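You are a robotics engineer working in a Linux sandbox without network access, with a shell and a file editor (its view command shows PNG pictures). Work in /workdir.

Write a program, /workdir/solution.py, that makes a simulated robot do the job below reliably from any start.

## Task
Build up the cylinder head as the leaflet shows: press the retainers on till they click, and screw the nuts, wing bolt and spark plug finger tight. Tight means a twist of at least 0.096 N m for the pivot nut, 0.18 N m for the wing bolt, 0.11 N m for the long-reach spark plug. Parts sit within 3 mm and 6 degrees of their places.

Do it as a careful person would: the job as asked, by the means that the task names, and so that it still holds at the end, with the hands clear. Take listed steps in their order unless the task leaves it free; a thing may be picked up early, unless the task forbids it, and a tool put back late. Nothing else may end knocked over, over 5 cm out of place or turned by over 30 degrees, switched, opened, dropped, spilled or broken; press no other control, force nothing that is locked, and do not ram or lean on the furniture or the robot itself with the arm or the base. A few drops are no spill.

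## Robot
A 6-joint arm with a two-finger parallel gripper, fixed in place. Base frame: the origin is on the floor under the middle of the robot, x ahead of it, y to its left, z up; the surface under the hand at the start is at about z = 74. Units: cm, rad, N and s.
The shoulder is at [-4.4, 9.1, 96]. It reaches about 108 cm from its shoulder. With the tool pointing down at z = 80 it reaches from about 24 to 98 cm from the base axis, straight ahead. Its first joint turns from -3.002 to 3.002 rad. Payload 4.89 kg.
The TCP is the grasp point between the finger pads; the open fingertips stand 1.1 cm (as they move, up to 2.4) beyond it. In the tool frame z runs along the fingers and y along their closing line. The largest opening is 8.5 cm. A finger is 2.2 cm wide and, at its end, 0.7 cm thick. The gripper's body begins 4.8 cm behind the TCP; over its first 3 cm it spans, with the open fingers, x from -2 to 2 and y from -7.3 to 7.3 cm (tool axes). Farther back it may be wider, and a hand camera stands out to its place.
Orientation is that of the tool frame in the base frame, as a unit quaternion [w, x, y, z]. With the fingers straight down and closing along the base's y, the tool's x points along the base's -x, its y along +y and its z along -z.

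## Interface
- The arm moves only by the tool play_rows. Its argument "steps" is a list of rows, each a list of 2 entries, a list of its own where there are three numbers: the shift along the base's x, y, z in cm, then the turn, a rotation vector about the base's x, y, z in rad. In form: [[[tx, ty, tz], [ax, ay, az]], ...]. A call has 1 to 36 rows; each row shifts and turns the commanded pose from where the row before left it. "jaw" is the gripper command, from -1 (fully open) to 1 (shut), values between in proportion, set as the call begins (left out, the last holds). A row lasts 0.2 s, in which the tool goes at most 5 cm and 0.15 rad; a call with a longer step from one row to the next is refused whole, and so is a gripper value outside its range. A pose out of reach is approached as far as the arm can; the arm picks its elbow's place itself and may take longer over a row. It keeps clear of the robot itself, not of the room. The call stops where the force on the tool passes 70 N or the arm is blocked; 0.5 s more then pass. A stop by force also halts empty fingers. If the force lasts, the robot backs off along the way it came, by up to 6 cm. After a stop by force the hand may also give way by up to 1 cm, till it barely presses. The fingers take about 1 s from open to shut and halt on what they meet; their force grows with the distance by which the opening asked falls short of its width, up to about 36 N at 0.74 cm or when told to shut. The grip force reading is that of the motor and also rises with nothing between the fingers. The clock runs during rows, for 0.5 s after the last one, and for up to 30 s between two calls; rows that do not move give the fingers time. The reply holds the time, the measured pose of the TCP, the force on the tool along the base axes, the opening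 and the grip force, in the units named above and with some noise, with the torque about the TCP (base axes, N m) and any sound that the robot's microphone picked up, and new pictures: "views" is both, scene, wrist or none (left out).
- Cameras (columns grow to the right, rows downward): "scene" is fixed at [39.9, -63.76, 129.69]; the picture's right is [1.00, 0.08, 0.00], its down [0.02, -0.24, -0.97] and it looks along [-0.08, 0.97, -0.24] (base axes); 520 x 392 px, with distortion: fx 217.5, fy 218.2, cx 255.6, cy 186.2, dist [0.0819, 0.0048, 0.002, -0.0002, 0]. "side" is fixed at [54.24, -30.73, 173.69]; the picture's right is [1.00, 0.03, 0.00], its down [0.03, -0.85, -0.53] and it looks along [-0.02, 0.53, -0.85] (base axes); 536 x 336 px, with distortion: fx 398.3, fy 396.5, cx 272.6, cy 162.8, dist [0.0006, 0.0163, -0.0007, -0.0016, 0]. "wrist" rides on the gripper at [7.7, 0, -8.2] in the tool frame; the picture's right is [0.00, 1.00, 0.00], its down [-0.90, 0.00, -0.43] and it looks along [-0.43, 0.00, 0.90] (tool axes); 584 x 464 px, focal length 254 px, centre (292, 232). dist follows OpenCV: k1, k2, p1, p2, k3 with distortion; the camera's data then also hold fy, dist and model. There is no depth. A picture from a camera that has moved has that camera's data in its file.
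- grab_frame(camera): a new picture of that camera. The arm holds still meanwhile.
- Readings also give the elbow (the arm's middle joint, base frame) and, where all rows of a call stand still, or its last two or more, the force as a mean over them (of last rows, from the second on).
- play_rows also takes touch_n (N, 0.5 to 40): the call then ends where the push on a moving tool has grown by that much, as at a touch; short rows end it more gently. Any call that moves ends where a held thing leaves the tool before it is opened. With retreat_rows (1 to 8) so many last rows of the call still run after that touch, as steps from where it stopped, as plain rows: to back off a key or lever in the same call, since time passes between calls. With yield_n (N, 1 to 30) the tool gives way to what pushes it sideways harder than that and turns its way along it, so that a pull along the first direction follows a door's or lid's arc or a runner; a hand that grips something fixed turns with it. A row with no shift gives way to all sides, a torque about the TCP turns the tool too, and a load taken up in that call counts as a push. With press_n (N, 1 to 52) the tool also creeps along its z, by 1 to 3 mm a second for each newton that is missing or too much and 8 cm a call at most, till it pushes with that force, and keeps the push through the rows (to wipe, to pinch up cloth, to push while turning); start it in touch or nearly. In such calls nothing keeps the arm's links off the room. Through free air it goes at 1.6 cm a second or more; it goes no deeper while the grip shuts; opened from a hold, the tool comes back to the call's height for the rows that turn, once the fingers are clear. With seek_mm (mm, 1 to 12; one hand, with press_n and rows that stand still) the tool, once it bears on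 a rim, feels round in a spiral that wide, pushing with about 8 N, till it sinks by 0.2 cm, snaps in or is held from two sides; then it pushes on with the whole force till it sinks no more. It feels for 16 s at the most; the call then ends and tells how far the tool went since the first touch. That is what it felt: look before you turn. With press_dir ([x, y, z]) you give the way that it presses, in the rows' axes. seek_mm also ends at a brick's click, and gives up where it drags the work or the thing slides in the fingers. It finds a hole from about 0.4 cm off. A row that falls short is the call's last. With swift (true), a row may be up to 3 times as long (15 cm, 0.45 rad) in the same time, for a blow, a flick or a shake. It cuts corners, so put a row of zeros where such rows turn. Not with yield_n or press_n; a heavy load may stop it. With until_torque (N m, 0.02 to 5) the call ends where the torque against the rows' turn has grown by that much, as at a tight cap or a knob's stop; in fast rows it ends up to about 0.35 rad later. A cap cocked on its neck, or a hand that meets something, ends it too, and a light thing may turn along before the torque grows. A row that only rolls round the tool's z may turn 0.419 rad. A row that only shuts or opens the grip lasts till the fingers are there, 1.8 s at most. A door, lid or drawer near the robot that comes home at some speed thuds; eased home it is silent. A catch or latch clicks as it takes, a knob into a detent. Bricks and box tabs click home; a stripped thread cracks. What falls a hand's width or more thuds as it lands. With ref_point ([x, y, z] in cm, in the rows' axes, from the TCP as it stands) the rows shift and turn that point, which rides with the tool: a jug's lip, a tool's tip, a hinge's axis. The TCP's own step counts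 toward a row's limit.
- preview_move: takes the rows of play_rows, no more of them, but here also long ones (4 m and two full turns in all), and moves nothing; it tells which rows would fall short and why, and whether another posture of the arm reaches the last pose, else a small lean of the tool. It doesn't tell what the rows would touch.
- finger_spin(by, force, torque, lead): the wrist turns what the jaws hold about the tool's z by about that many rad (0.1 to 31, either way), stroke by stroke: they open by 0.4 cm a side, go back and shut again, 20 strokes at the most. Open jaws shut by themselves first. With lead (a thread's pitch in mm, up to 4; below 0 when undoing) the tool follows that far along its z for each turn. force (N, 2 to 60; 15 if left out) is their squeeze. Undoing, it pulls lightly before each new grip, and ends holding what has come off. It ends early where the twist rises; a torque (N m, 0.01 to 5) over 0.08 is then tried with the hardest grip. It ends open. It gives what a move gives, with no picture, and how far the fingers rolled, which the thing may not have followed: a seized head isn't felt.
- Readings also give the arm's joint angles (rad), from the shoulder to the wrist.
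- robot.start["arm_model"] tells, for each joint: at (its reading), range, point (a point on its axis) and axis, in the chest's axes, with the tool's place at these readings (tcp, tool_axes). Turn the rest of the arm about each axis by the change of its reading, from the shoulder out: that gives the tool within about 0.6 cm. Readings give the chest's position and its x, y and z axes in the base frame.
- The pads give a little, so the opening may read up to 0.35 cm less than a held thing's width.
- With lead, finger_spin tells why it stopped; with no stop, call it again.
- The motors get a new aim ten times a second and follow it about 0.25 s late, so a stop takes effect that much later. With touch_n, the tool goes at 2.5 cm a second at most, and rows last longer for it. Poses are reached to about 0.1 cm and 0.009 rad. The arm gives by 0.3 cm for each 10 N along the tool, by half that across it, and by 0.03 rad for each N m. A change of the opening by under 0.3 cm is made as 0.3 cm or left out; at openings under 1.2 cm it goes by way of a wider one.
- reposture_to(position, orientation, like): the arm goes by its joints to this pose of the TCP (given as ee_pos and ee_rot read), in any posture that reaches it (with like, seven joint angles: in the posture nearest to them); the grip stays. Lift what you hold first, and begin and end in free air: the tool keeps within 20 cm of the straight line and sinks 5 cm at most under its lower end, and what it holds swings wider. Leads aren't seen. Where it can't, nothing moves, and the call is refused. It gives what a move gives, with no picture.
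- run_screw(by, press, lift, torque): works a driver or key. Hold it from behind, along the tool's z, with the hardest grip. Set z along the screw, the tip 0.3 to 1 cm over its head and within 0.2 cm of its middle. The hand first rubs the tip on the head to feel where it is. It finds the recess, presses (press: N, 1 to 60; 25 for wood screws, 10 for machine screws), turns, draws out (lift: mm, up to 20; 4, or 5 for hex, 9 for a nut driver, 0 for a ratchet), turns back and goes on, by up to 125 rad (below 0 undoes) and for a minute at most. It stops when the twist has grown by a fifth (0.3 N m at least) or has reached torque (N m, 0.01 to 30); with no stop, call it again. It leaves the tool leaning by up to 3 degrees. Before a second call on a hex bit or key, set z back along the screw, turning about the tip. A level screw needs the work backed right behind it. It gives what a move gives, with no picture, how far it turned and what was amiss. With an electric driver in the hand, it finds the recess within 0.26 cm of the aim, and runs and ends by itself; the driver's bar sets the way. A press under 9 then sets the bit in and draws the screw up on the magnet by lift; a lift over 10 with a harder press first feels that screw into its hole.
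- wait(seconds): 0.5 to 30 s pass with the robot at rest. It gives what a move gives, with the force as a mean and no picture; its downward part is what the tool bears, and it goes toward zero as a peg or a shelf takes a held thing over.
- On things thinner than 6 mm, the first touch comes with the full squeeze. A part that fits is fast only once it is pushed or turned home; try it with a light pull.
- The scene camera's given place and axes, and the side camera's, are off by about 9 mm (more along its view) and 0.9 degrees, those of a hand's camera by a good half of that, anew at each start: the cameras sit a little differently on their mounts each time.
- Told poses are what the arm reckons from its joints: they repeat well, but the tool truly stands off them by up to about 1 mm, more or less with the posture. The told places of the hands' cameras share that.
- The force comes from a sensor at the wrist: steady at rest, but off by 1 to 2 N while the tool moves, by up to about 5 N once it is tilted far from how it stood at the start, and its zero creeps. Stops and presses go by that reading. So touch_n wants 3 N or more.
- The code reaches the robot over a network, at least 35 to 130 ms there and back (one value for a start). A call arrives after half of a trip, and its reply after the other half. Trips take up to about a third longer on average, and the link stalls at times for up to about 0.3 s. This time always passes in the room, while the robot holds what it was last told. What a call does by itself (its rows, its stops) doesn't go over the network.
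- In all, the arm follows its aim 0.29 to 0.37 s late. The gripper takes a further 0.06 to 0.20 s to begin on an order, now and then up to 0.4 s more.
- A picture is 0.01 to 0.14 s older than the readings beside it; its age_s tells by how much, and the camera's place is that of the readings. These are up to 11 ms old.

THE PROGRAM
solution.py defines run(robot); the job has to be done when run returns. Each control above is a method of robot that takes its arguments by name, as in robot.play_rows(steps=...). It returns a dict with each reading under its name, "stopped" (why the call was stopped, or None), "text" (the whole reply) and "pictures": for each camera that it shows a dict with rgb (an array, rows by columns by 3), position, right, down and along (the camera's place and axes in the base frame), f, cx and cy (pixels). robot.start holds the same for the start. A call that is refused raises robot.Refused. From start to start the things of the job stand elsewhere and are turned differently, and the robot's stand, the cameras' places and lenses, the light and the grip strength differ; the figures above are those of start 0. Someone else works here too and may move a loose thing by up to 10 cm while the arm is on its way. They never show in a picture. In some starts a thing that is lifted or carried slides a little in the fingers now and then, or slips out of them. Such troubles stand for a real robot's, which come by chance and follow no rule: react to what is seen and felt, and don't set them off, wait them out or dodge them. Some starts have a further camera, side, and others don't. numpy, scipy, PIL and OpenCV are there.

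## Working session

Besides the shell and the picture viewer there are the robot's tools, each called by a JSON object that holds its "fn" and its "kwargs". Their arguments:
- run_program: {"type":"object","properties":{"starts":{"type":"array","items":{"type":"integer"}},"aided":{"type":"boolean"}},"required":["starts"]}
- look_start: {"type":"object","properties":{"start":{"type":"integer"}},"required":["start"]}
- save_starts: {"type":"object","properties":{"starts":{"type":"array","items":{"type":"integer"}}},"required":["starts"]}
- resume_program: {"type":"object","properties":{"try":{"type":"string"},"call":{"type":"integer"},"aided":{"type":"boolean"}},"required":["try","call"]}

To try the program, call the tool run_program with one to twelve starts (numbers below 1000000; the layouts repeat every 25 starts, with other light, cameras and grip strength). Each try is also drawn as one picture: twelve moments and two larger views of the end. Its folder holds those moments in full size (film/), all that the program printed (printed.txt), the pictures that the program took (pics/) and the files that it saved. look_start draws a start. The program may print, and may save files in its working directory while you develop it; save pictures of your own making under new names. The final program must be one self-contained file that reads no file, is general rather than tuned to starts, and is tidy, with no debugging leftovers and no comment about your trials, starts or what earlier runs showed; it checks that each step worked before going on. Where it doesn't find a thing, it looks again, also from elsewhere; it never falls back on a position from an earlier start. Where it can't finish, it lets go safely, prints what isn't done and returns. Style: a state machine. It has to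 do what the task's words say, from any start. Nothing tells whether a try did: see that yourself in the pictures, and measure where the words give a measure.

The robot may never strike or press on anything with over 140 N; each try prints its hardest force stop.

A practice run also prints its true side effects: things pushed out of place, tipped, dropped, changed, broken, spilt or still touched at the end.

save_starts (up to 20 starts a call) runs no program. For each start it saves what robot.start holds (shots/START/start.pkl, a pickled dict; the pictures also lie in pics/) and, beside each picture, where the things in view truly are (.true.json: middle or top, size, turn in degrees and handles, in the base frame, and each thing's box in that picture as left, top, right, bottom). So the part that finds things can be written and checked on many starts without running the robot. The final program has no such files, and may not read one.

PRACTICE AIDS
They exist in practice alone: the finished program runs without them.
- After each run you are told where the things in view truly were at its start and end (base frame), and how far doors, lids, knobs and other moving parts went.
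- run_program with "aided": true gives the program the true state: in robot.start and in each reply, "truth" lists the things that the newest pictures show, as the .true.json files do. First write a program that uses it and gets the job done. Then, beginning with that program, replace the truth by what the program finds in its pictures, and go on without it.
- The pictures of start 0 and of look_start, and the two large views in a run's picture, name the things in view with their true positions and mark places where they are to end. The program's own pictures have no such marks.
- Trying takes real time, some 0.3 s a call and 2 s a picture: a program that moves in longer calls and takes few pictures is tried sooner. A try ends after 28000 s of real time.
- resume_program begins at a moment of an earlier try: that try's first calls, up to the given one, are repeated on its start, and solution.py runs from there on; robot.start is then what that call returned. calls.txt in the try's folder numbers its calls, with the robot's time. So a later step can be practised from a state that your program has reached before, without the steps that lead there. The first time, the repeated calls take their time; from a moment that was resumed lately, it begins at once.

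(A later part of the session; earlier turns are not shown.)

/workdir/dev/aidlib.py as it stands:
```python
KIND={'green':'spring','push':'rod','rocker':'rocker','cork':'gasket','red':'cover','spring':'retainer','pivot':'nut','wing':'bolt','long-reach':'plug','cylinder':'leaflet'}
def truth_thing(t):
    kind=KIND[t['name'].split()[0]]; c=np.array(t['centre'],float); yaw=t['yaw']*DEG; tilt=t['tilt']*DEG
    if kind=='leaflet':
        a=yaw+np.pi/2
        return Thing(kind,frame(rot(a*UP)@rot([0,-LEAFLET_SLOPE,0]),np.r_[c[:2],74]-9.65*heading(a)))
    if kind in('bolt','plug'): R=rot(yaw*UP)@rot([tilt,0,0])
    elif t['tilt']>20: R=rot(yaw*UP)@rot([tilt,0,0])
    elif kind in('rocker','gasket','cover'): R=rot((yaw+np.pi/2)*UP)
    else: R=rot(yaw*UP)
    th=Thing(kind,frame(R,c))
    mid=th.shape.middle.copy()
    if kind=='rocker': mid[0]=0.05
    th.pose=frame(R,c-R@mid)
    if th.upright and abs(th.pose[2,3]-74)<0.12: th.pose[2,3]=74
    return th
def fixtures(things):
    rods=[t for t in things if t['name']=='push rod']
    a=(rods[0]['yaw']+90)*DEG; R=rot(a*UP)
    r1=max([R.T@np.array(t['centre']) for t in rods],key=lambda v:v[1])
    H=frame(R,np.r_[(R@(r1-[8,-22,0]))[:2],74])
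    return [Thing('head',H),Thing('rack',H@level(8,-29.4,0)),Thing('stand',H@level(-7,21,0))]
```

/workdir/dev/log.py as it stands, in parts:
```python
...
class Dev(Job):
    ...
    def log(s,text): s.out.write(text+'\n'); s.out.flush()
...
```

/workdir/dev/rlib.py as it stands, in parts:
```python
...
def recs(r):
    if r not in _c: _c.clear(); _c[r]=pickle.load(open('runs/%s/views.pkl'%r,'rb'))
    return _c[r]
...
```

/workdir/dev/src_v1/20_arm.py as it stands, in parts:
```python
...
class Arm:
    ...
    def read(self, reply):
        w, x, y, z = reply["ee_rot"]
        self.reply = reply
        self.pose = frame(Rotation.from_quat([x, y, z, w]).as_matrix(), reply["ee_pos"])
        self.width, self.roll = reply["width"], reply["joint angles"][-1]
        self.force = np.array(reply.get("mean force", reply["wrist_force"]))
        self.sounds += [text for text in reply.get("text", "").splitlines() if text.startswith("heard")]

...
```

{"fn": "run_program", "kwargs": {"starts": [200,201,203,204,205,208,209,210,213,214,222,224], "aided": true}}

```text
start 200: the program ran to its end; ended at 495 s after 230 calls; force stops 0; side effects: none; picture: runs/032_start200/film.png
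truly, at the start (base frame, cm): green valve spring middle [75.7, 4.5, 75.2], turned 123.0 degrees; push rod middle [75.0, 29.7, 79.2], turned -45.0 degrees; rocker arm middle [62.8, 48.8, 74.7], turned -51.0 degrees; green valve spring middle [35.9, 28.8, 75.2], turned -144.0 degrees; push rod middle [78.1, 26.5, 79.2], turned -45.0 degrees; rocker arm middle [68.6, 42.4, 74.7], turned 113.0 degrees; cork cover gasket middle [33.3, 50.0, 75.5], turned -46.0 degrees; red rocker cover middle [39.6, 67.1, 78.0], turned 28.0 degrees; spring retainer middle [66.8, 20.0, 74.5], turned -3.0 degrees; pivot nut middle [68.6, 26.3, 74.6], turned 177.0 degrees; spring retainer middle [65.8, 30.2, 74.5], turned -15.0 degrees; pivot nut middle [72.4, 22.2, 74.6], turned -101.0 degrees; wing bolt middle [90.0, 22.8, 74.7], turned 177.0 degrees; long-reach spark plug middle [81.7, 6.2, 75.0], turned -138.0 degrees
truly, at the end (base frame, cm): green valve spring middle [75.7, 4.5, 75.2], turned 123.0 degrees; push rod middle [75.0, 29.7, 79.2], turned -45.0 degrees; rocker arm middle [62.8, 48.8, 74.7], turned -51.0 degrees; green valve spring middle [35.9, 28.8, 75.2], turned -144.0 degrees; push rod middle [78.1, 26.5, 79.2], turned -45.0 degrees; rocker arm middle [68.6, 42.4, 74.7], turned 113.0 degrees; cork cover gasket middle [53.8, 39.5, 84.1], turned 135.0 degrees; red rocker cover middle [53.7, 39.6, 88.3], turned -45.0 degrees; spring retainer middle [66.8, 20.0, 74.5], turned -3.0 degrees; pivot nut middle [68.6, 26.3, 74.6], turned 177.0 degrees; spring retainer middle [65.8, 30.2, 74.5], turned -15.0 degrees; pivot nut middle [72.4, 22.2, 74.6], turned -101.0 degrees; wing bolt middle [61.0, 56.9, 74.7], turned 52.0 degrees; long-reach spark plug middle [81.7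, 6.2, 75.0], turned -138.0 degrees; cylinder head leaflet middle [76.7, 57.1, 87.3], turned -45.0 degrees; light bar chart middle [92.7, 75.8, 87.3], turned 135.0 degrees
Not done, as the wing bolt cannot be taken where it is: wing bolt, spark plug
left 2 calls 230 cpu 45 | #160 heard: thud | bolt/seat 28 calls | #171 fasten(bolt): the wing bolt is not on its thread | #177 search bolt | #187 fetch(bolt): the wing bolt cannot be taken where it is | #191 fetch(bolt): the wing bolt cannot be taken where it is | #195 fetch(bolt): the wing bolt cannot be taken where it is | #199 fetch(bolt): the wing bolt cannot be taken where it is | #203 fetch(bolt): the wing bolt cannot be taken where it is | #207 fetch(bolt): the wing bolt cannot be taken where it is | #211 fetch(bolt): the wing bolt cannot be taken where it is | #215 fetch(bolt): the wing bolt cannot be taken where it is | #219 fetch(bolt): the wing bolt cannot be taken where it is | #223 fetch(bolt): the wing

start 201: the program ran to its end; ended at 977 s after 489 calls; force stops 0; side effects: none; picture: runs/032_start201/film.png
truly, at the start (base frame, cm): green valve spring middle [59.6, -33.1, 75.2], turned -158.0 degrees; push rod middle [79.0, -42.0, 79.2], turned -90.0 degrees; rocker arm middle [64.6, -39.4, 74.7], turned 96.0 degrees; green valve spring middle [60.5, -45.9, 75.2], turned 30.0 degrees; push rod middle [79.0, -46.5, 79.2], turned -90.0 degrees; rocker arm middle [86.0, -55.3, 74.7], turned 4.0 degrees; cork cover gasket middle [64.0, 1.0, 75.5], turned -90.0 degrees; red rocker cover middle [81.6, 6.3, 78.0], turned 118.0 degrees; spring retainer middle [50.5, -29.9, 74.5], turned -67.0 degrees; pivot nut middle [62.0, -57.6, 74.6], turned 73.0 degrees; spring retainer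 middle [87.3, -45.1, 74.5], turned 55.0 degrees; pivot nut middle [71.6, -38.6, 74.6], turned 125.0 degrees; wing bolt middle [79.8, -23.0, 74.7], turned -6.0 degrees; long-reach spark plug middle [78.6, -62.1, 75.0], turned -106.0 degrees
truly, at the end (base frame, cm): green valve spring middle [59.6, -33.1, 75.2], turned -158.0 degrees; push rod middle [79.0, -42.0, 79.2], turned -90.0 degrees; rocker arm middle [64.6, -39.4, 74.7], turned 96.0 degrees; green valve spring middle [60.5, -45.9, 75.2], turned 30.0 degrees; push rod middle [79.0, -46.5, 79.2], turned -90.0 degrees; rocker arm middle [86.0, -55.3, 74.7], turned 4.0 degrees; cork cover gasket middle [71.0, -20.1, 84.1], turned -90.0 degrees; red rocker cover middle [37.5, 15.6, 79.1], turned 10.0 degrees; spring retainer middle [50.5, -29.9, 74.5], turned -67.0 degrees; pivot nut middle [62.0, -57.6, 74.6], turned 73.0 degrees; spring retainer middle [87.3, -45.1, 74.5], turned 55.0 degrees; pivot nut middle [71.6, -38.6, 74.6], turned 125.0 degrees; wing bolt middle [79.8, -23.0, 74.7], turned -6.0 degrees; long-reach spark plug middle [78.6, -62.1, 75.0], turned -106.0 degrees
Not done, as the rocker cover was not found: rocker cover, wing bolt, spark plug
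left 3 calls 489 cpu 49 | #83 put(cover): the part slipped out of the fingers | #84 search cover | #92 search cover | #126 search(cover): the rocker cover was not found | #128 search cover | #162 search(cover): the rocker cover was not found | #164 search cover | #198 search(cover): the rocker cover was not found | #200 search cover | #234 search(cover): the rocker cover was not found | #236 search cover | #270 search(cover): the rocker cover was not found | #272 search cover | #306 search(cover): the rocker cover was not found | #308 search cover | #342 search(cover): the rocker cover was not found | #344 search cover | #378 search(cover): the rocker cover was not found | #380 search cover | #414 search(cover): the

start 203: the program ran to its end; ended at 1494 s after 825 calls; force stops 1, the hardest at 70 N; side effects: none; picture: runs/032_start203/film.png
truly, at the start (base frame, cm): green valve spring middle [39.8, -5.4, 75.2], turned 104.0 degrees; push rod middle [69.0, -32.0, 79.2], turned -90.0 degrees; rocker arm middle [41.6, -38.1, 74.7], turned -180.0 degrees; green valve spring middle [51.5, -22.4, 75.2], turned 40.0 degrees; push rod middle [69.0, -36.5, 79.2], turned -90.0 degrees; rocker arm middle [74.9, -47.4, 74.7], turned -139.0 degrees; cork cover gasket middle [54.3, 11.0, 75.5], turned -90.0 degrees; red rocker cover middle [72.6, 14.1, 78.0], turned 128.0 degrees; spring retainer middle [54.0, -55.0, 74.5], turned -94.0 degrees; pivot nut middle [48.1, -9.2, 74.6], turned -81.0 degrees; spring retainer middle [42.7, -16.4, 74.5], turned 36.0 degrees; pivot nut middle [58.5, -39.2, 74.6], turned -91.0 degrees; wing bolt middle [44.2, -49.3, 74.7], turned -150.0 degrees; long-reach spark plug middle [67.9, -14.7, 75.8],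 turned -175.0 degrees
truly, at the end (base frame, cm): green valve spring middle [39.8, -5.4, 75.2], turned 104.0 degrees; push rod middle [69.0, -32.0, 79.2], turned -90.0 degrees; rocker arm middle [41.6, -38.1, 74.7], turned -180.0 degrees; green valve spring middle [51.5, -22.4, 75.2], turned 40.0 degrees; push rod middle [69.0, -36.5, 79.2], turned -90.0 degrees; rocker arm middle [74.9, -47.4, 74.7], turned -139.0 degrees; cork cover gasket middle [61.0, -10.0, 84.1], turned 90.0 degrees; red rocker cover middle [61.0, -10.0, 88.3], turned 90.0 degrees; spring retainer middle [54.0, -55.0, 74.5], turned -94.0 degrees; pivot nut middle [48.1, -9.2, 74.6], turned -81.0 degrees; spring retainer middle [42.7, -16.4, 74.5], turned 36.0 degrees; pivot nut middle [58.5, -39.2, 74.6], turned -91.0 degrees; wing bolt middle [61.0, -10.0, 89.6], turned -51.0 degrees; long-reach spark plug middle [67.9, -14.7, 75.8], turned -175.0 degrees
Not done, as the spark plug was not found: spark plug
left 1 calls 825 cpu 108 | #51 search gasket | #392 search plug | #426 search(plug): the spark plug was not found | #428 search plug | #462 search(plug): the spark plug was not found | #464 search plug | #498 search(plug): the spark plug was not found | #500 search plug | #534 search(plug): the spark plug was not found | #536 search plug | #570 search(plug): the spark plug was not found | #572 search plug | #606 search(plug): the spark plug was not found | #608 search plug | #642 search(plug): the spark plug was not found | #644 search plug | #678 search(plug): the spark plug was not found | #680 search plug | #714 search(plug): the spark plug was not found | #716 search plug | #750 search(plug): the spark plug was no

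start 204: the program ran to its end; ended at 366 s after 172 calls; force stops 0; side effects: none; picture: runs/032_start204/film.png
truly, at the start (base frame, cm): green valve spring middle [50.0, 64.5, 75.2], turned 147.0 degrees; push rod middle [64.3, 40.3, 79.2], turned -45.0 degrees; rocker arm middle [68.2, 21.9, 74.7], turned 65.0 degrees; green valve spring middle [59.9, 46.2, 75.2], turned 112.0 degrees; push rod middle [67.5, 37.1, 79.2], turned -45.0 degrees; rocker arm middle [41.3, 30.7, 74.7], turned -103.0 degrees; cork cover gasket middle [23.3, 60.1, 75.5], turned -45.0 degrees; red rocker cover middle [35.4, 69.7, 78.0], turned 25.0 degrees; spring retainer middle [51.9, 25.4, 74.5], turned -97.0 degrees; pivot nut middle [70.0, 14.6, 74.6], turned -90.0 degrees; spring retainer middle [62.6, 27.5, 74.5], turned -71.0 degrees; pivot nut middle [80.1, 41.9, 74.6], turned -135.0 degrees; wing bolt middle [55.4, 36.6, 74.7], turned 125.0 degrees; long-reach spark plug middle [66.6, 32.6, 75.0], turned 35.0 degrees
truly, at the end (base frame, cm): green valve spring middle [50.0, 64.5, 75.2], turned 147.0 degrees; push rod middle [64.3, 40.3, 79.2], turned -45.0 degrees; rocker arm middle [68.2, 21.9, 74.7], turned 65.0 degrees; green valve spring middle [59.9, 46.2, 75.2], turned 112.0 degrees; push rod middle [67.5, 37.1, 79.2], turned -45.0 degrees; rocker arm middle [40.7, 37.4, 74.7], turned -96.0 degrees; cork cover gasket middle [23.3, 60.1, 75.5], turned -45.0 degrees; red rocker cover middle [35.4, 69.7, 78.0], turned 25.0 degrees; spring retainer middle [51.9, 25.4, 74.5], turned -97.0 degrees; pivot nut middle [70.0, 14.6, 74.6], turned -90.0 degrees; spring retainer middle [62.6, 27.5, 74.5], turned -71.0 degrees; pivot nut middle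 [80.1, 41.9, 74.6], turned -135.0 degrees; wing bolt middle [55.4, 36.6, 74.7], turned 125.0 degrees; long-reach spark plug middle [66.6, 32.6, 75.0], turned 35.0 degrees
Not done, as the fingers did not close on the cover gasket: cover gasket, rocker cover, wing bolt, spark plug
left 4 calls 172 cpu 34 | #59 fetch(gasket): the fingers did not close on the cover gasket | #69 fetch(gasket): the fingers did not close on the cover gasket | #79 fetch(gasket): the fingers did not close on the cover gasket | #89 fetch(gasket): the fingers did not close on the cover gasket | #99 fetch(gasket): the fingers did not close on the cover gasket | #109 fetch(gasket): the fingers did not close on the cover gasket | #119 fetch(gasket): the fingers did not close on the cover gasket | #129 fetch(gasket): the fingers did not close on the cover gasket | #139 fetch(gasket): the fingers did not close on the cover gasket | #149 fetch(gasket): the fingers did not close on the cover gasket | #159 fetch(gasket): the f

start 205: the program ran to its end; ended at 322 s after 158 calls; force stops 0; side effects: none; picture: runs/032_start205/film.png
truly, at the start (base frame, cm): green valve spring middle [42.7, 34.1, 75.2], turned 114.0 degrees; push rod middle [67.9, 36.8, 79.2], turned -45.0 degrees; rocker arm middle [55.2, 56.4, 74.7], turned 40.0 degrees; green valve spring middle [29.0, 43.4, 75.2], turned 16.0 degrees; push rod middle [71.1, 33.6, 79.2], turned -45.0 degrees; rocker arm middle [63.2, 52.1, 74.7], turned 34.0 degrees; cork cover gasket middle [26.6, 57.3, 75.5], turned -40.0 degrees; red rocker cover middle [29.1, 76.6, 78.0], turned 60.0 degrees; spring retainer middle [67.9, 43.5, 74.5], turned 10.0 degrees; pivot nut middle [69.6, 19.3, 74.6], turned -99.0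 degrees; spring retainer middle [52.8, 27.3, 74.5], turned -50.0 degrees; pivot nut middle [61.4, 36.8, 74.6], turned -135.0 degrees; wing bolt middle [73.6, 45.7, 74.7], turned -136.0 degrees; long-reach spark plug middle [66.6, 14.8, 75.0], turned 27.0 degrees
truly, at the end (base frame, cm): green valve spring middle [42.7, 34.1, 75.2], turned 114.0 degrees; push rod middle [67.9, 36.8, 79.2], turned -45.0 degrees; rocker arm middle [55.2, 56.4, 74.7], turned 40.0 degrees; green valve spring middle [29.0, 43.4, 75.2], turned 16.0 degrees; push rod middle [71.1, 33.6, 79.2], turned -45.0 degrees; rocker arm middle [63.2, 52.1, 74.7], turned 34.0 degrees; cork cover gasket middle [46.7, 46.6, 84.1], turned 135.0 degrees; red rocker cover middle [46.7, 46.6, 88.3], turned -45.0 degrees; spring retainer middle [67.9, 43.5, 74.5], turned 10.0 degrees; pivot nut middle [69.6, 19.3, 74.6], turned -99.0 degrees; spring retainer middle [52.8, 27.3, 74.5], turned -50.0 degrees; pivot nut middle [61.4, 36.8, 74.6], turned -135.0 degrees; wing bolt middle [73.9, 46.0, 74.7], turned 41.0 degrees; long-reach spark plug middle [66.6, 14.8, 75.0], turned 27.0 degrees; cylinder head leaflet middle [69.2, 66.4, 87.3], turned -45.0 degrees; light bar chart middle [85.7, 82.8, 87.3], turned 135.0 degrees
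Not done, as the wing bolt cannot be taken where it is: wing bolt, spark plug
left 2 calls 158 cpu 41 | #104 put(bolt): the part slipped out of the fingers | #105 search bolt | #115 fetch(bolt): the wing bolt cannot be taken where it is | #119 fetch(bolt): the wing bolt cannot be taken where it is | #123 fetch(bolt): the wing bolt cannot be taken where it is | #127 fetch(bolt): the wing bolt cannot be taken where it is | #131 fetch(bolt): the wing bolt cannot be taken where it is | #135 fetch(bolt): the wing bolt cannot be taken where it is | #139 fetch(bolt): the wing bolt cannot be taken where it is | #143 fetch(bolt): the wing bolt cannot be taken where it is | #147 fetch(bolt): the wing bolt cannot be taken where it is | #151 fetch(bolt): the wing bolt cannot be taken where it is | #155 fe

start 208: the program ran to its end; ended at 1026 s after 510 calls; force stops 3, the hardest at 92 N; side effects: none; picture: runs/032_start208/film.png
truly, at the start (base frame, cm): green valve spring middle [41.3, -13.7, 75.2], turned -154.0 degrees; push rod middle [69.0, -32.0, 79.2], turned -90.0 degrees; rocker arm middle [74.5, -54.5, 74.7], turned -31.0 degrees; green valve spring middle [74.9, -47.4, 75.2], turned -18.0 degrees; push rod middle [69.0, -36.5, 79.2], turned -90.0 degrees; rocker arm middle [45.1, -5.9, 74.7], turned 10.0 degrees; cork cover gasket middle [54.0, 11.0, 75.5], turned -90.0 degrees; red rocker cover middle [70.9, 16.1, 78.0], turned 129.0 degrees; spring retainer middle [58.5, -30.8, 74.5], turned -117.0 degrees; pivot nut middle [52.1, -32.3, 74.6], turned -86.0 degrees; spring retainer middle [77.1, -32.0, 74.5], turned -46.0 degrees; pivot nut middle [48.4, -34.2, 74.6], turned 153.0 degrees; wing bolt middle [74.6, -8.6,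 74.7], turned 33.0 degrees; long-reach spark plug middle [60.0, -48.4, 75.0], turned 23.0 degrees; cylinder head leaflet middle [90.9, -12.0, 87.3], turned -90.0 degrees
truly, at the end (base frame, cm): green valve spring middle [41.3, -13.7, 75.2], turned -154.0 degrees; push rod middle [69.0, -32.0, 79.2], turned -90.0 degrees; rocker arm middle [74.5, -54.5, 74.7], turned -31.0 degrees; green valve spring middle [74.9, -47.4, 75.2], turned -18.0 degrees; push rod middle [69.0, -36.5, 79.2], turned -90.0 degrees; rocker arm middle [45.1, -5.9, 74.7], turned 10.0 degrees; cork cover gasket middle [61.0, -9.9, 84.1], turned 90.0 degrees; red rocker cover middle [61.0, -10.0, 88.3], turned 90.0 degrees; spring retainer middle [58.5, -30.8, 74.5], turned -117.0 degrees; pivot nut middle [52.1, -32.3, 74.6], turned -86.0 degrees; spring retainer middle [77.1, -32.0, 74.5], turned -46.0 degrees; pivot nut middle [48.4, -34.2, 74.6], turned 153.0 degrees; wing bolt middle [61.0, -10.0, 90.2], turned 167.0 degrees; long-reach spark plug middle [60.0, -48.4, 75.0], turned 23.0 degrees; cylinder head leaflet middle [90.9, -12.0, 87.3], turned -90.0 degrees; light bar chart middle [114.1, -12.0, 87.3], turned 90.0 degrees
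Not done, as the fingers did not close on the wing bolt: wing bolt, spark plug
left 2 calls 510 cpu 96 | bolt/seat 47 calls | #168 put(bolt): the wing bolt did not go into its place | bolt/seat 45 calls | #215 put(bolt): the wing bolt did not go into its place | bolt/seat 42 calls | #259 put(bolt): the part slipped out of the fingers | #260 search bolt | #268 search bolt | #302 search(bolt): the wing bolt was not found | #304 search bolt | #338 search(bolt): the wing bolt was not found | #340 search bolt | #375 look(bolt): the arm was stopped on its way | #379 search bolt | #387 search bolt | #421 search(bolt): the wing bolt was not found | #423 search bolt | #434 search(bolt): the arm was stopped on its way | #436 search bolt | #471 look(bolt): the arm was stopped on its way | #481 fetch(bolt)

start 209: the program ran to its end; ended at 852 s after 524 calls; force stops 2, the hardest at 70 N; side effects: none; picture: runs/032_start209/film.png
truly, at the start (base frame, cm): green valve spring middle [72.2, 8.2, 75.2], turned -72.0 degrees; push rod middle [69.0, -22.0, 79.2], turned -90.0 degrees; rocker arm middle [46.2, 3.1, 74.7], turned -170.0 degrees; green valve spring middle [64.6, 11.9, 75.2], turned -109.0 degrees; push rod middle [69.0, -26.5, 79.2], turned -90.0 degrees; rocker arm middle [73.8, -10.9, 74.7], turned 82.0 degrees; cork cover gasket middle [54.0, 21.0, 75.5], turned -90.0 degrees; red rocker cover middle [71.3, 24.5, 78.0], turned 70.0 degrees; spring retainer middle [66.2, -47.9, 74.5], turned 147.0 degrees; pivot nut middle [56.5, -36.9, 74.6], turned -108.0 degrees; spring retainer middle [74.7, -17.0, 74.5], turned 22.0 degrees; pivot nut middle [49.2, -25.2, 74.6], turned 28.0 degrees; wing bolt middle [58.2, -27.7, 74.7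], turned -3.0 degrees; long-reach spark plug middle [62.3, -30.5, 75.3], turned 87.0 degrees
truly, at the end (base frame, cm): green valve spring middle [72.2, 8.2, 75.2], turned -72.0 degrees; push rod middle [69.0, -22.0, 79.2], turned -90.0 degrees; rocker arm middle [46.2, 3.1, 74.7], turned -170.0 degrees; green valve spring middle [64.6, 11.9, 75.2], turned -109.0 degrees; push rod middle [69.0, -26.5, 79.2], turned -90.0 degrees; rocker arm middle [73.8, -10.9, 74.7], turned 82.0 degrees; cork cover gasket middle [61.1, 0.1, 84.1], turned 90.0 degrees; red rocker cover middle [61.0, 0.1, 88.3], turned 90.0 degrees; spring retainer middle [66.2, -47.9, 74.5], turned 147.0 degrees; pivot nut middle [56.5, -36.9, 74.6], turned -108.0 degrees; spring retainer middle [74.7, -17.0, 74.5], turned 22.0 degrees; pivot nut middle [49.2, -25.2, 74.6], turned 28.0 degrees; wing bolt middle [61.0, 0.0, 89.6], turned -48.0 degrees; long-reach spark plug middle [61.0, -9.0, 84.6], turned 122.0 degrees; cylinder head leaflet middle [90.9, -2.0, 87.3], turned -90.0 degrees
left 0 calls 524 cpu 38 |

start 210: the program ran to its end; ended at 874 s after 545 calls; force stops 0; side effects: none; picture: runs/032_start210/film.png
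truly, at the start (base frame, cm): green valve spring middle [44.1, -30.3, 75.2], turned -43.0 degrees; push rod middle [69.0, -27.0, 79.2], turned -90.0 degrees; rocker arm middle [70.1, -21.5, 74.7], turned -71.0 degrees; green valve spring middle [78.0, -39.8, 75.2], turned -163.0 degrees; push rod middle [69.0, -31.5, 79.2], turned -90.0 degrees; rocker arm middle [38.3, -16.8, 74.7], turned -34.0 degrees; cork cover gasket middle [54.0, 16.0, 75.5], turned -90.0 degrees; red rocker cover middle [68.8, 17.4, 78.0], turned 37.0 degrees; spring retainer middle [84.1, -37.0, 74.5], turned -38.0 degrees; pivot nut middle [44.2, -15.5, 74.6], turned 95.0 degrees; spring retainer middle [76.0, -34.7, 74.5], turned 104.0 degrees; pivot nut middle [54.5, -27.2, 74.6], turned 84.0 degrees; wing bolt middle [59.6, -28.7, 74.7], turned 6.0 degrees; long-reach spark plug middle [51.6, -16.7, 75.0], turned 31.0 degrees
truly, at the end (base frame, cm): green valve spring middle [44.1, -30.3, 75.2], turned -43.0 degrees; push rod middle [69.0, -27.0, 79.2], turned -90.0 degrees; rocker arm middle [70.1, -21.5, 74.7], turned -71.0 degrees; green valve spring middle [78.0, -39.8, 75.2], turned -163.0 degrees; push rod middle [69.0, -31.5, 79.2], turned -90.0 degrees; rocker arm middle [38.3, -16.8, 74.7], turned -34.0 degrees; cork cover gasket middle [61.0, -5.0, 84.1], turned 90.0 degrees; red rocker cover middle [61.0, -5.0, 88.3], turned -90.0 degrees; spring retainer middle [84.1, -37.0, 74.5], turned -38.0 degrees; pivot nut middle [44.2, -15.5, 74.6], turned 95.0 degrees; spring retainer middle [76.0, -34.7, 74.5], turned 104.0 degrees; pivot nut middle [54.5, -27.2, 74.6], turned 84.0 degrees; wing bolt middle [61.0, -5.0, 89.6], turned -29.0 degrees; long-reach spark plug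 middle [61.0, -14.0, 84.6], turned -180.0 degrees; cylinder head leaflet middle [90.9, -7.0, 87.3], turned -90.0 degrees
left 0 calls 545 cpu 40 | #87 heard: thud | #87 put(cover): the part slipped out of the fingers | #88 search cover

start 213: the program ran to its end; ended at 1482 s after 935 calls; force stops 1, the hardest at 70 N; side effects: none; picture: runs/032_start213/film.png
truly, at the start (base frame, cm): green valve spring middle [73.9, 16.1, 75.2], turned 147.0 degrees; push rod middle [82.0, 29.7, 79.2], turned -45.0 degrees; rocker arm middle [61.7, 56.6, 74.7], turned 26.0 degrees; green valve spring middle [53.8, 18.7, 75.2], turned -151.0 degrees; push rod middle [85.2, 26.5, 79.2], turned -45.0 degrees; rocker arm middle [60.2, 12.8, 74.7], turned 12.0 degrees; cork cover gasket middle [41.0, 49.5, 75.5], turned -45.0 degrees; red rocker cover middle [47.2, 28.4, 78.0], turned -99.0 degrees; spring retainer middle [86.2, -0.6, 74.5], turned -100.0 degrees; pivot nut middle [91.6, 27.0, 74.6], turned 146.0 degrees; spring retainer middle [79.0, 5.0, 74.5], turned -25.0 degrees; pivot nut middle [85.7, 10.1, 74.6], turned -144.0 degrees; wing bolt middle [80.1, 39.2, 74.7], turned 1.0 degrees; long-reach spark plug middle [61.2, 22.8, 75.0], turned -172.0 degrees
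truly, at the end (base frame, cm): green valve spring middle [73.9, 16.1, 75.2], turned 147.0 degrees; push rod middle [82.0, 29.7, 79.2], turned -45.0 degrees; rocker arm middle [61.7, 56.6, 74.7], turned 26.0 degrees; green valve spring middle [53.8, 18.7, 75.2], turned -151.0 degrees; push rod middle [85.2, 26.5, 79.2], turned -45.0 degrees; rocker arm middle [60.2, 12.8, 74.7], turned 12.0 degrees; cork cover gasket middle [60.8, 39.6, 84.1], turned 135.0 degrees; red rocker cover middle [60.9, 39.6, 88.3], turned -45.0 degrees; spring retainer middle [86.2, -0.6, 74.5], turned -100.0 degrees; pivot nut middle [91.6, 27.0, 74.6], turned 146.0 degrees; spring retainer middle [79.0, 5.0, 74.5], turned -25.0 degrees; pivot nut middle [85.7, 10.1, 74.6], turned -144.0 degrees; wing bolt middle [60.8, 39.6, 89.6], turned -178.0 degrees; long-reach spark plug middle [67.2, 33.2, 84.6], turned 165.0 degrees; cylinder head leaflet middle [83.3, 59.3, 87.3], turned -45.0 degrees
left 0 calls 935 cpu 43 | bolt/seat 45 calls | #184 put(bolt): the wing bolt did not go into its place | bolt/seat 44 calls | #230 put(bolt): the wing bolt did not go into its place | bolt/seat 51 calls | #283 put(bolt): the wing bolt did not go into its place | bolt/seat 51 calls | #336 put(bolt): the wing bolt did not go into its place | bolt/seat 42 calls | #380 put(bolt): the wing bolt did not go into its place | bolt/seat 40 calls | #422 put(bolt): the wing bolt did not go into its place | bolt/seat 43 calls | #467 put(bolt): the wing bolt did not go into its place | bolt/seat 17 calls

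start 214: the program ran to its end; ended at 1087 s after 654 calls; force stops 0; side effects: none; picture: runs/032_start214/film.png
truly, at the start (base frame, cm): green valve spring middle [56.4, 27.7, 75.2], turned -66.0 degrees; push rod middle [64.3, 40.3, 79.2], turned -45.0 degrees; rocker arm middle [32.3, 34.7, 74.7], turned -133.0 degrees; green valve spring middle [34.5, 26.5, 75.2], turned 62.0 degrees; push rod middle [67.5, 37.1, 79.2], turned -45.0 degrees; rocker arm middle [79.7, 14.5, 74.7], turned 8.0 degrees; cork cover gasket middle [23.7, 60.2, 75.5], turned -37.0 degrees; red rocker cover middle [30.0, 83.0, 78.0], turned 67.0 degrees; spring retainer middle [65.6, 25.2, 74.5], turned -14.0 degrees; pivot nut middle [59.0, 54.8, 74.6], turned -76.0 degrees; spring retainer middle [44.6, 28.5, 74.5], turned 81.0 degrees; pivot nut middle [75.9, 38.2, 74.6], turned 6.0 degrees; wing bolt middle [47.1, 69.8, 74.7], turned 14.0 degrees; long-reach spark plug middle [78.1, 11.4, 75.0], turned 11.0 degrees
truly, at the end (base frame, cm): green valve spring middle [56.4, 27.7, 75.2], turned -66.0 degrees; push rod middle [64.3, 40.3, 79.2], turned -45.0 degrees; rocker arm middle [32.3, 34.7, 74.7], turned -133.0 degrees; green valve spring middle [34.5, 26.5, 75.2], turned 62.0 degrees; push rod middle [67.5, 37.1, 79.2], turned -45.0 degrees; rocker arm middle [79.7, 14.5, 74.7], turned 8.0 degrees; cork cover gasket middle [43.2, 50.2, 84.1], turned 135.0 degrees; red rocker cover middle [43.2, 50.2, 88.3], turned -46.0 degrees; spring retainer middle [65.6, 25.2, 74.5], turned -14.0 degrees; pivot nut middle [59.0, 54.8, 74.6], turned -76.0 degrees; spring retainer middle [44.6, 28.5, 74.5], turned 81.0 degrees; pivot nut middle [75.9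, 38.2, 74.6], turned 6.0 degrees; wing bolt middle [43.1, 50.2, 89.6], turned 173.0 degrees; long-reach spark plug middle [49.5, 43.8, 84.6], turned 163.0 degrees; cylinder head leaflet middle [65.7, 69.9, 87.3], turned -45.0 degrees
left 0 calls 654 cpu 74 | #54 survey(gasket): the table is not where the pictures show it

start 222: the program ran to its end; ended at 948 s after 468 calls; force stops 0; side effects: none; picture: runs/032_start222/film.png
truly, at the start (base frame, cm): green valve spring middle [73.8, 41.9, 75.2], turned 8.0 degrees; push rod middle [67.9, 36.8, 79.2], turned -45.0 degrees; rocker arm middle [36.3, 32.2, 74.7], turned -75.0 degrees; green valve spring middle [58.7, 30.6, 75.2], turned -138.0 degrees; push rod middle [71.1, 33.6, 79.2], turned -45.0 degrees; rocker arm middle [43.8, 18.7, 74.7], turned -92.0 degrees; cork cover gasket middle [26.4, 56.6, 75.5], turned -38.0 degrees; red rocker cover middle [41.0, 67.4, 78.0], turned 61.0 degrees; spring retainer middle [60.8, 13.6, 74.5], turned 66.0 degrees; pivot nut middle [59.5, 36.3, 74.6], turned -53.0 degrees; spring retainer middle [67.2, 20.4, 74.5], turned -122.0 degrees; pivot nut middle [63.5, 45.0, 74.6], turned 125.0 degrees; wing bolt middle [48.8, 30.8, 74.7], turned -151.0 degrees; long-reach spark plug middle [53.2, 11.3, 75.0], turned -122.0 degrees
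truly, at the end (base frame, cm): green valve spring middle [73.8, 41.9, 75.2], turned 8.0 degrees; push rod middle [67.9, 36.8, 79.2], turned -45.0 degrees; rocker arm middle [33.4, 36.6, 74.7], turned -71.0 degrees; green valve spring middle [58.7, 30.6, 75.2], turned -138.0 degrees; push rod middle [71.1, 33.6, 79.2], turned -45.0 degrees; rocker arm middle [43.8, 18.7, 74.7], turned -92.0 degrees; cork cover gasket middle [44.3, 44.9, 85.2], turned 153.0 degrees; red rocker cover middle [41.0, 67.4, 78.0], turned 61.0 degrees; spring retainer middle [60.8, 13.6, 74.5], turned 66.0 degrees; pivot nut middle [59.5, 36.3, 74.6], turned -53.0 degrees; spring retainer middle [67.2, 20.4, 74.5], turned -122.0 degrees; pivot nut middle [63.5, 45.0, 74.6], turned 125.0 degrees; wing bolt middle [48.8, 30.8, 74.7], turned -151.0 degrees; long-reach spark plug middle [53.2, 11.3, 75.0], turned -122.0 degrees
Not done, as the cover gasket was not found: cover gasket, rocker cover, wing bolt, spark plug
left 4 calls 468 cpu 53 | #62 put(gasket): the part slipped out of the fingers | #63 search gasket | #71 search gasket | #105 search(gasket): the cover gasket was not found | #107 search gasket | #141 search(gasket): the cover gasket was not found | #143 search gasket | #177 search(gasket): the cover gasket was not found | #179 search gasket | #213 search(gasket): the cover gasket was not found | #215 search gasket | #249 search(gasket): the cover gasket was not found | #251 search gasket | #285 search(gasket): the cover gasket was not found | #287 search gasket | #321 search(gasket): the cover gasket was not found | #323 search gasket | #357 search(gasket): the cover gasket was not found | #359 search gasket | #393

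start 224: the program ran to its end; ended at 1087 s after 534 calls; force stops 2, the hardest at 77 N; side effects: none; picture: runs/032_start224/film.png
truly, at the start (base frame, cm): green valve spring middle [72.4, 21.8, 75.2], turned 36.0 degrees; push rod middle [71.4, 40.3, 79.2], turned -45.0 degrees; rocker arm middle [67.3, 53.3, 74.7], turned 40.0 degrees; green valve spring middle [41.7, 40.6, 75.2], turned 124.0 degrees; push rod middle [74.6, 37.1, 79.2], turned -45.0 degrees; rocker arm middle [69.7, 11.2, 74.7], turned 143.0 degrees; cork cover gasket middle [30.0, 60.7, 75.5], turned -45.0 degrees; red rocker cover middle [42.8, 71.6, 78.0], turned 166.0 degrees; spring retainer middle [82.3, 41.5, 74.5], turned 141.0 degrees; pivot nut middle [88.1, 17.7, 74.6], turned -60.0 degrees; spring retainer middle [47.0, 11.9, 74.5], turned -176.0 degrees; pivot nut middle [44.0, 34.7, 74.6], turned -89.0 degrees; wing bolt middle [91.9, 44.4, 74.7], turned 38.0 degrees; long-reach spark plug middle [58.2, 34.2, 75.0], turned -85.0 degrees
truly, at the end (base frame, cm): green valve spring middle [72.4, 21.8, 75.2], turned 36.0 degrees; push rod middle [71.4, 40.3, 79.2], turned -45.0 degrees; rocker arm middle [67.3, 53.3, 74.7], turned 40.0 degrees; green valve spring middle [41.7, 40.6, 75.2], turned 124.0 degrees; push rod middle [74.6, 37.1, 79.2], turned -45.0 degrees; rocker arm middle [69.7, 11.2, 74.7], turned 143.0 degrees; cork cover gasket middle [50.2, 50.2, 84.1], turned 134.0 degrees; red rocker cover middle [50.3, 50.2, 88.3], turned 135.0 degrees; spring retainer middle [82.3, 41.5, 74.5], turned 141.0 degrees; pivot nut middle [88.1, 17.7, 74.6], turned -60.0 degrees; spring retainer middle [47.0, 11.9, 74.5], turned -176.0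 degrees; pivot nut middle [44.0, 34.7, 74.6], turned -89.0 degrees; wing bolt middle [50.2, 50.2, 90.2], turned -145.0 degrees; long-reach spark plug middle [58.1, 34.2, 75.0], turned -86.0 degrees
Not done, as the wing bolt was not found: wing bolt, spark plug
left 2 calls 534 cpu 94 | #122 heard: thud | #122 put(bolt): the part slipped out of the fingers | #123 search bolt | bolt/rack 28 calls | #182 fetch(bolt): the wing bolt is caught | bolt/seat 51 calls | #246 put(bolt): the wing bolt did not go into its place | bolt/seat 34 calls | #282 put(bolt): the part slipped out of the fingers | #283 search bolt | #291 search bolt | #325 search(bolt): the wing bolt was not found | #327 search bolt | #361 search(bolt): the wing bolt was not found | #363 search bolt | #374 search(bolt): the arm was stopped on its way | #376 search bolt | #387 search(bolt): the arm was stopped on its way | #389 search bolt | #423 search(bolt): the wing bolt was not found | #425 search bolt | #459
```

```bash
cd /workdir; cat > dev/lg.sh <<'E'
#!/bin/bash
# lg.sh run from to [width] : log lines between two calls
awk -v a=$2 -v b=$3 '/^    #/{n=substr($1,2)+0} n>=a&&n<=b' /workdir/runs/*$1/log.txt | sed "s/^    //; s/'//g; s/stopped in row/STOP/; s/touch_n: 4.0/T/; s/{views: wrist}/V/; s/{jaw: \(-\?[0-9]\.[0-9]\)[0-9]*}/J\1/" | cut -c1-${4:-150}
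E
chmod +x dev/lg.sh; for s in "201 77 85" "210 81 89" "222 57 63" "205 98 106" "224 116 123"; do set -- $s; echo "--- $1"; dev/lg.sh 032_start$1 $2 $3; done
```

```text
--- 201
#77 t181 n2 J-0.4 p(81.61,6.24,87.93) w6.24 f(0.30,0.10,-0.20) tq0.01 r-0.59  
#78 t184 n11 {T} p(81.55,6.21,83.89) w6.24 f(0.30,0.10,0.00) tq0.01 r-0.58  
#79 t187 n7 {T} p(81.61,6.24,83.00) w6.24 f(-0.10,0.00,0.10) tq0.00 r-0.58  
#80 t189 n1 J1.0 p(81.60,6.25,83.00) w4.59 f(-0.30,-0.06,0.54) tq0.01 r-0.58  
#81 t190 n1  p(81.60,6.25,83.00) w4.59 f(-0.47,0.09,0.57) tq0.05 r-0.58  
#82 t192 n8 {touch_n: 15} p(81.61,6.24,86.94) w4.59 f(-0.20,0.30,-2.70) tq0.01 r-0.58  
== put #82 cover cpu 31
#83 t196 n21  p(68.25,-17.83,100.95) w0.65 f(0.10,0.10,-0.20) tq0.00 r-0.49 STOP 18: the held thing left the to 
NOTE put(cover): the part slipped out of the fingers
== recover #83 cover cpu 31
#84 t198 n3  p(68.26,-17.84,103.94) w0.00 f(-0.30,0.20,-0.60) tq0.00 r-0.49  
== search #84 cover cpu 31
NOTE search cover
#85 t200 n7 J-1.0 p(65.68,-17.25,95.76) w8.53 f(0.00,-0.10,0.10) tq0.02 r0.29  
--- 210
#81 t190 n2 J-0.1 p(68.79,17.40,88.11) w4.99 f(0.20,0.30,0.90) tq0.01 r-0.58  
#82 t193 n10 {T} p(68.80,17.39,84.14) w4.99 f(-0.70,0.40,0.60) tq0.01 r-0.58  
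#83 t195 n7 {T} p(68.83,17.39,83.18) w4.99 f(-0.70,0.50,0.30) tq0.01 r-0.57  
#84 t196 n1 J1.0 p(68.82,17.39,83.18) w3.40 f(-0.55,0.38,0.37) tq0.02 r-0.57  
#85 t197 n1  p(68.82,17.39,83.18) w3.40 f(-0.76,0.29,0.54) tq-0.01 r-0.57  
#86 t200 n8 {touch_n: 15} p(68.82,17.35,87.13) w3.40 f(-0.40,-0.20,-1.90) tq-0.01 r-0.58  
== put #86 cover cpu 32
#87 t205 n35  p(44.00,-1.57,99.50) w0.00 f(-0.60,0.60,0.40) tq-0.01 r0.91 STOP 24: the held thing left the to [heard: thud]
NOTE heard: thud
NOTE put(cover): the part slipped out of the fingers
== recover #87 cover cpu 33
#88 t206 n3  p(44.01,-1.56,102.51) w0.00 f(-0.60,0.00,0.20) tq0.00 r0.91  
== search #88 cover cpu 33
NOTE search cover
#89 t208 n5 J-1.0 p(41.47,-1.03,95.82) w8.51 f(-0.10,0.50,0.20) tq0.02 r0.37  
--- 222
#57 t144 n10 {T} p(23.23,52.64,78.76) w2.28 f(0.20,0.10,0.20) tq0.02 r-1.46  
#58 t147 n7 {T} p(23.24,52.66,77.80) w2.28 f(-0.40,-0.10,0.40) tq-0.01 r-1.46  
#59 t148 n1 J1.0 p(23.24,52.66,77.80) w0.64 f(-0.30,-0.15,0.53) tq-0.01 r-1.46  
#60 t149 n1  p(23.24,52.66,77.80) w0.64 f(-0.33,-0.13,0.53) tq-0.01 r-1.46  
#61 t151 n8 {touch_n: 15} p(23.24,52.69,81.71) w0.64 f(-0.30,0.10,-0.30) tq-0.01 r-1.46  
== put #61 gasket cpu 30
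#62 t158 n34  p(48.73,50.41,95.06) w0.00 f(-0.30,-0.20,-0.20) tq-0.01 r1.28 STOP 30: the held thing left the to 
NOTE put(gasket): the part slipped out of the fingers
== recover #62 gasket cpu 30
#63 t159 n3  p(48.70,50.37,98.10) w0.00 f(-0.60,-0.40,-0.10) tq-0.01 r1.28  
== search #63 gasket cpu 30
NOTE search gasket
--- 205
#98 t223 n2 J0.6 p(72.48,45.49,81.96) w1.35 f(-0.10,0.10,0.10) tq0.02 r1.21  
#99 t226 n11 {T} p(72.49,45.51,77.96) w1.35 f(0.30,0.60,0.20) tq0.03 r1.21  
#100 t228 n7 {T} p(72.47,45.51,76.91) w1.35 f(0.20,0.50,0.20) tq0.03 r1.22  
#101 t230 n1 J1.0 p(72.47,45.51,76.92) w0.53 f(-0.16,0.11,0.34) tq0.01 r1.22  
#102 t231 n1  p(72.47,45.51,76.92) w0.53 f(-0.30,0.06,0.37) tq0.01 r1.22  
#103 t233 n8 {touch_n: 15} p(72.45,45.51,80.87) w0.53 f(0.60,0.60,-0.20) tq-0.01 r1.22  
== put #103 bolt cpu 32
#104 t235 n22  p(70.75,43.00,91.07) w0.00 f(0.10,0.30,-0.40) tq0.00 r1.28 STOP 8: the held thing left the too 
NOTE put(bolt): the part slipped out of the fingers
== recover #104 bolt cpu 32
#105 t236 n3  p(70.74,43.01,94.04) w0.00 f(0.10,0.30,-0.40) tq0.00 r1.28  
== search #105 bolt cpu 32
NOTE search bolt
#106 t239 n11 J-1.0 p(69.70,41.55,95.93) w8.53 f(0.70,0.10,-0.50) tq0.00 r0.40  
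--- 224
#116 t279 n2 J0.4 p(92.08,43.55,81.92) w2.24 f(-0.30,0.40,0.00) tq-0.04 r-1.90  
#117 t282 n11 {T} p(91.98,43.58,77.80) w2.24 f(0.50,0.10,0.30) tq0.03 r-1.90  
#118 t284 n7 {T} p(92.00,43.62,76.92) w2.24 f(0.00,-0.30,0.40) tq-0.01 r-1.90  
#119 t286 n1 J1.0 p(92.00,43.62,76.93) w0.57 f(-0.13,-0.23,0.57) tq-0.01 r-1.90  
#120 t286 n1  p(92.00,43.62,76.93) w0.57 f(-0.07,-0.27,0.66) tq0.00 r-1.90  
#121 t289 n8 {touch_n: 15} p(92.01,43.62,80.94) w0.57 f(0.30,-0.30,-0.60) tq0.04 r-1.90  
== put #121 bolt cpu 44
#122 t296 n36  p(64.03,26.23,90.95) w0.00 f(-0.20,0.00,0.10) tq-0.02 r0.83 STOP 30: the held thing left the to [heard: thud]
NOTE heard: thud
NOTE put(bolt): the part slipped out of the fingers
== recover #122 bolt cpu 44
#123 t297 n3  p(64.02,26.28,93.99) w0.00 f(0.00,-0.10,0.10) tq-0.01 r0.83  
== search #123 bolt cpu 44
NOTE search bolt
```

```bash
cd /workdir; ls runs/032_start201/film; python - <<'E'
exec(open('dev/rlib.py').read())
for r,name in (('032_start201','red'),('032_start210','red'),('032_start222','cork'),('032_start205','wing'),('032_start224','wing'),('032_start200','wing'),('032_start208','wing')):
    last=None; print(r)
    for x in recs(r):
        for t in x['truth']:
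            if t['name'].startswith(name):
                cur=(t['centre'],t['yaw'],t['tilt'])
                if cur!=last: print('   ',x['n'],x['state'],cur); last=cur
E
```

```text
00_0s.png
01_39s.png
02_62s.png
03_128s.png
04_184s.png
05_232s.png
06_332s.png
07_417s.png
08_574s.png
09_791s.png
10_877s.png
11_977s.png
032_start201
    1 orient ([81.6, 6.3, 78.0], 118.0, 0)
    86 search ([37.5, 15.6, 79.1], 10.0, 93)
032_start210
    1 orient ([68.8, 17.4, 78.0], 37.0, 0)
    90 search ([45.1, -4.9, 78.0], -96.0, 0)
    108 put ([61.1, -4.9, 95.9], -90.0, 0)
    115 check ([61.0, -4.9, 88.3], -90.0, 0)
    348 check ([61.0, -5.0, 88.3], -90.0, 0)
032_start222
    1 orient ([26.4, 56.6, 75.5], -38.0, 0)
    65 search ([44.3, 44.9, 85.2], 153.0, 25)
032_start205
    1 orient ([73.6, 45.7, 74.7], -136.0, 85)
    107 search ([73.9, 46.0, 74.7], 41.0, 85)
032_start224
    1 orient ([91.9, 44.4, 74.7], 38.0, 85)
    125 search ([55.4, 31.0, 74.7], -102.0, 85)
    143 put ([78.0, 33.5, 83.6], -78.0, 0)
    174 look ([78.3, 33.6, 78.9], -77.0, 3)
    186 look ([78.1, 33.6, 78.8], -76.0, 0)
    196 put ([50.4, 50.3, 98.2], -150.0, 0)
    249 put ([50.2, 50.3, 97.6], -150.0, 4)
    285 search ([50.2, 50.2, 90.2], -147.0, 0)
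    378 search ([50.2, 50.2, 90.2], -145.0, 0)
032_start200
    1 orient ([90.0, 22.8, 74.7], 177.0, 85)
    105 put ([58.1, 18.5, 78.7], 136.0, 85)
    112 look ([57.9, 18.8, 74.7], 135.0, 85)
    122 put ([81.7, 22.9, 83.5], 89.0, 1)
    129 look ([81.6, 22.9, 78.9], 88.0, 1)
    139 put ([53.4, 39.4, 97.8], 30.0, 5)
    175 check ([61.0, 56.9, 74.7], 52.0, 85)
032_start208
    1 orient ([74.6, -8.6, 74.7], 33.0, 85)
    105 put ([69.0, -41.5, 83.7], 87.0, 1)
    112 look ([69.2, -41.4, 78.9], 88.0, 3)
    122 put ([60.9, -9.9, 98.4], 153.0, 1)
    171 put ([61.2, -10.1, 97.8], 150.0, 1)
    218 put ([61.0, -10.0, 97.7], 150.0, 0)
    262 search ([61.0, -10.0, 90.2], 164.0, 0)
    379 look ([61.0, -10.0, 90.2], 167.0, 0)
    438 search ([61.0, -10.0, 90.2], 158.0, 0)
    475 look ([61.0, -10.0, 90.2], 167.0, 0)
```

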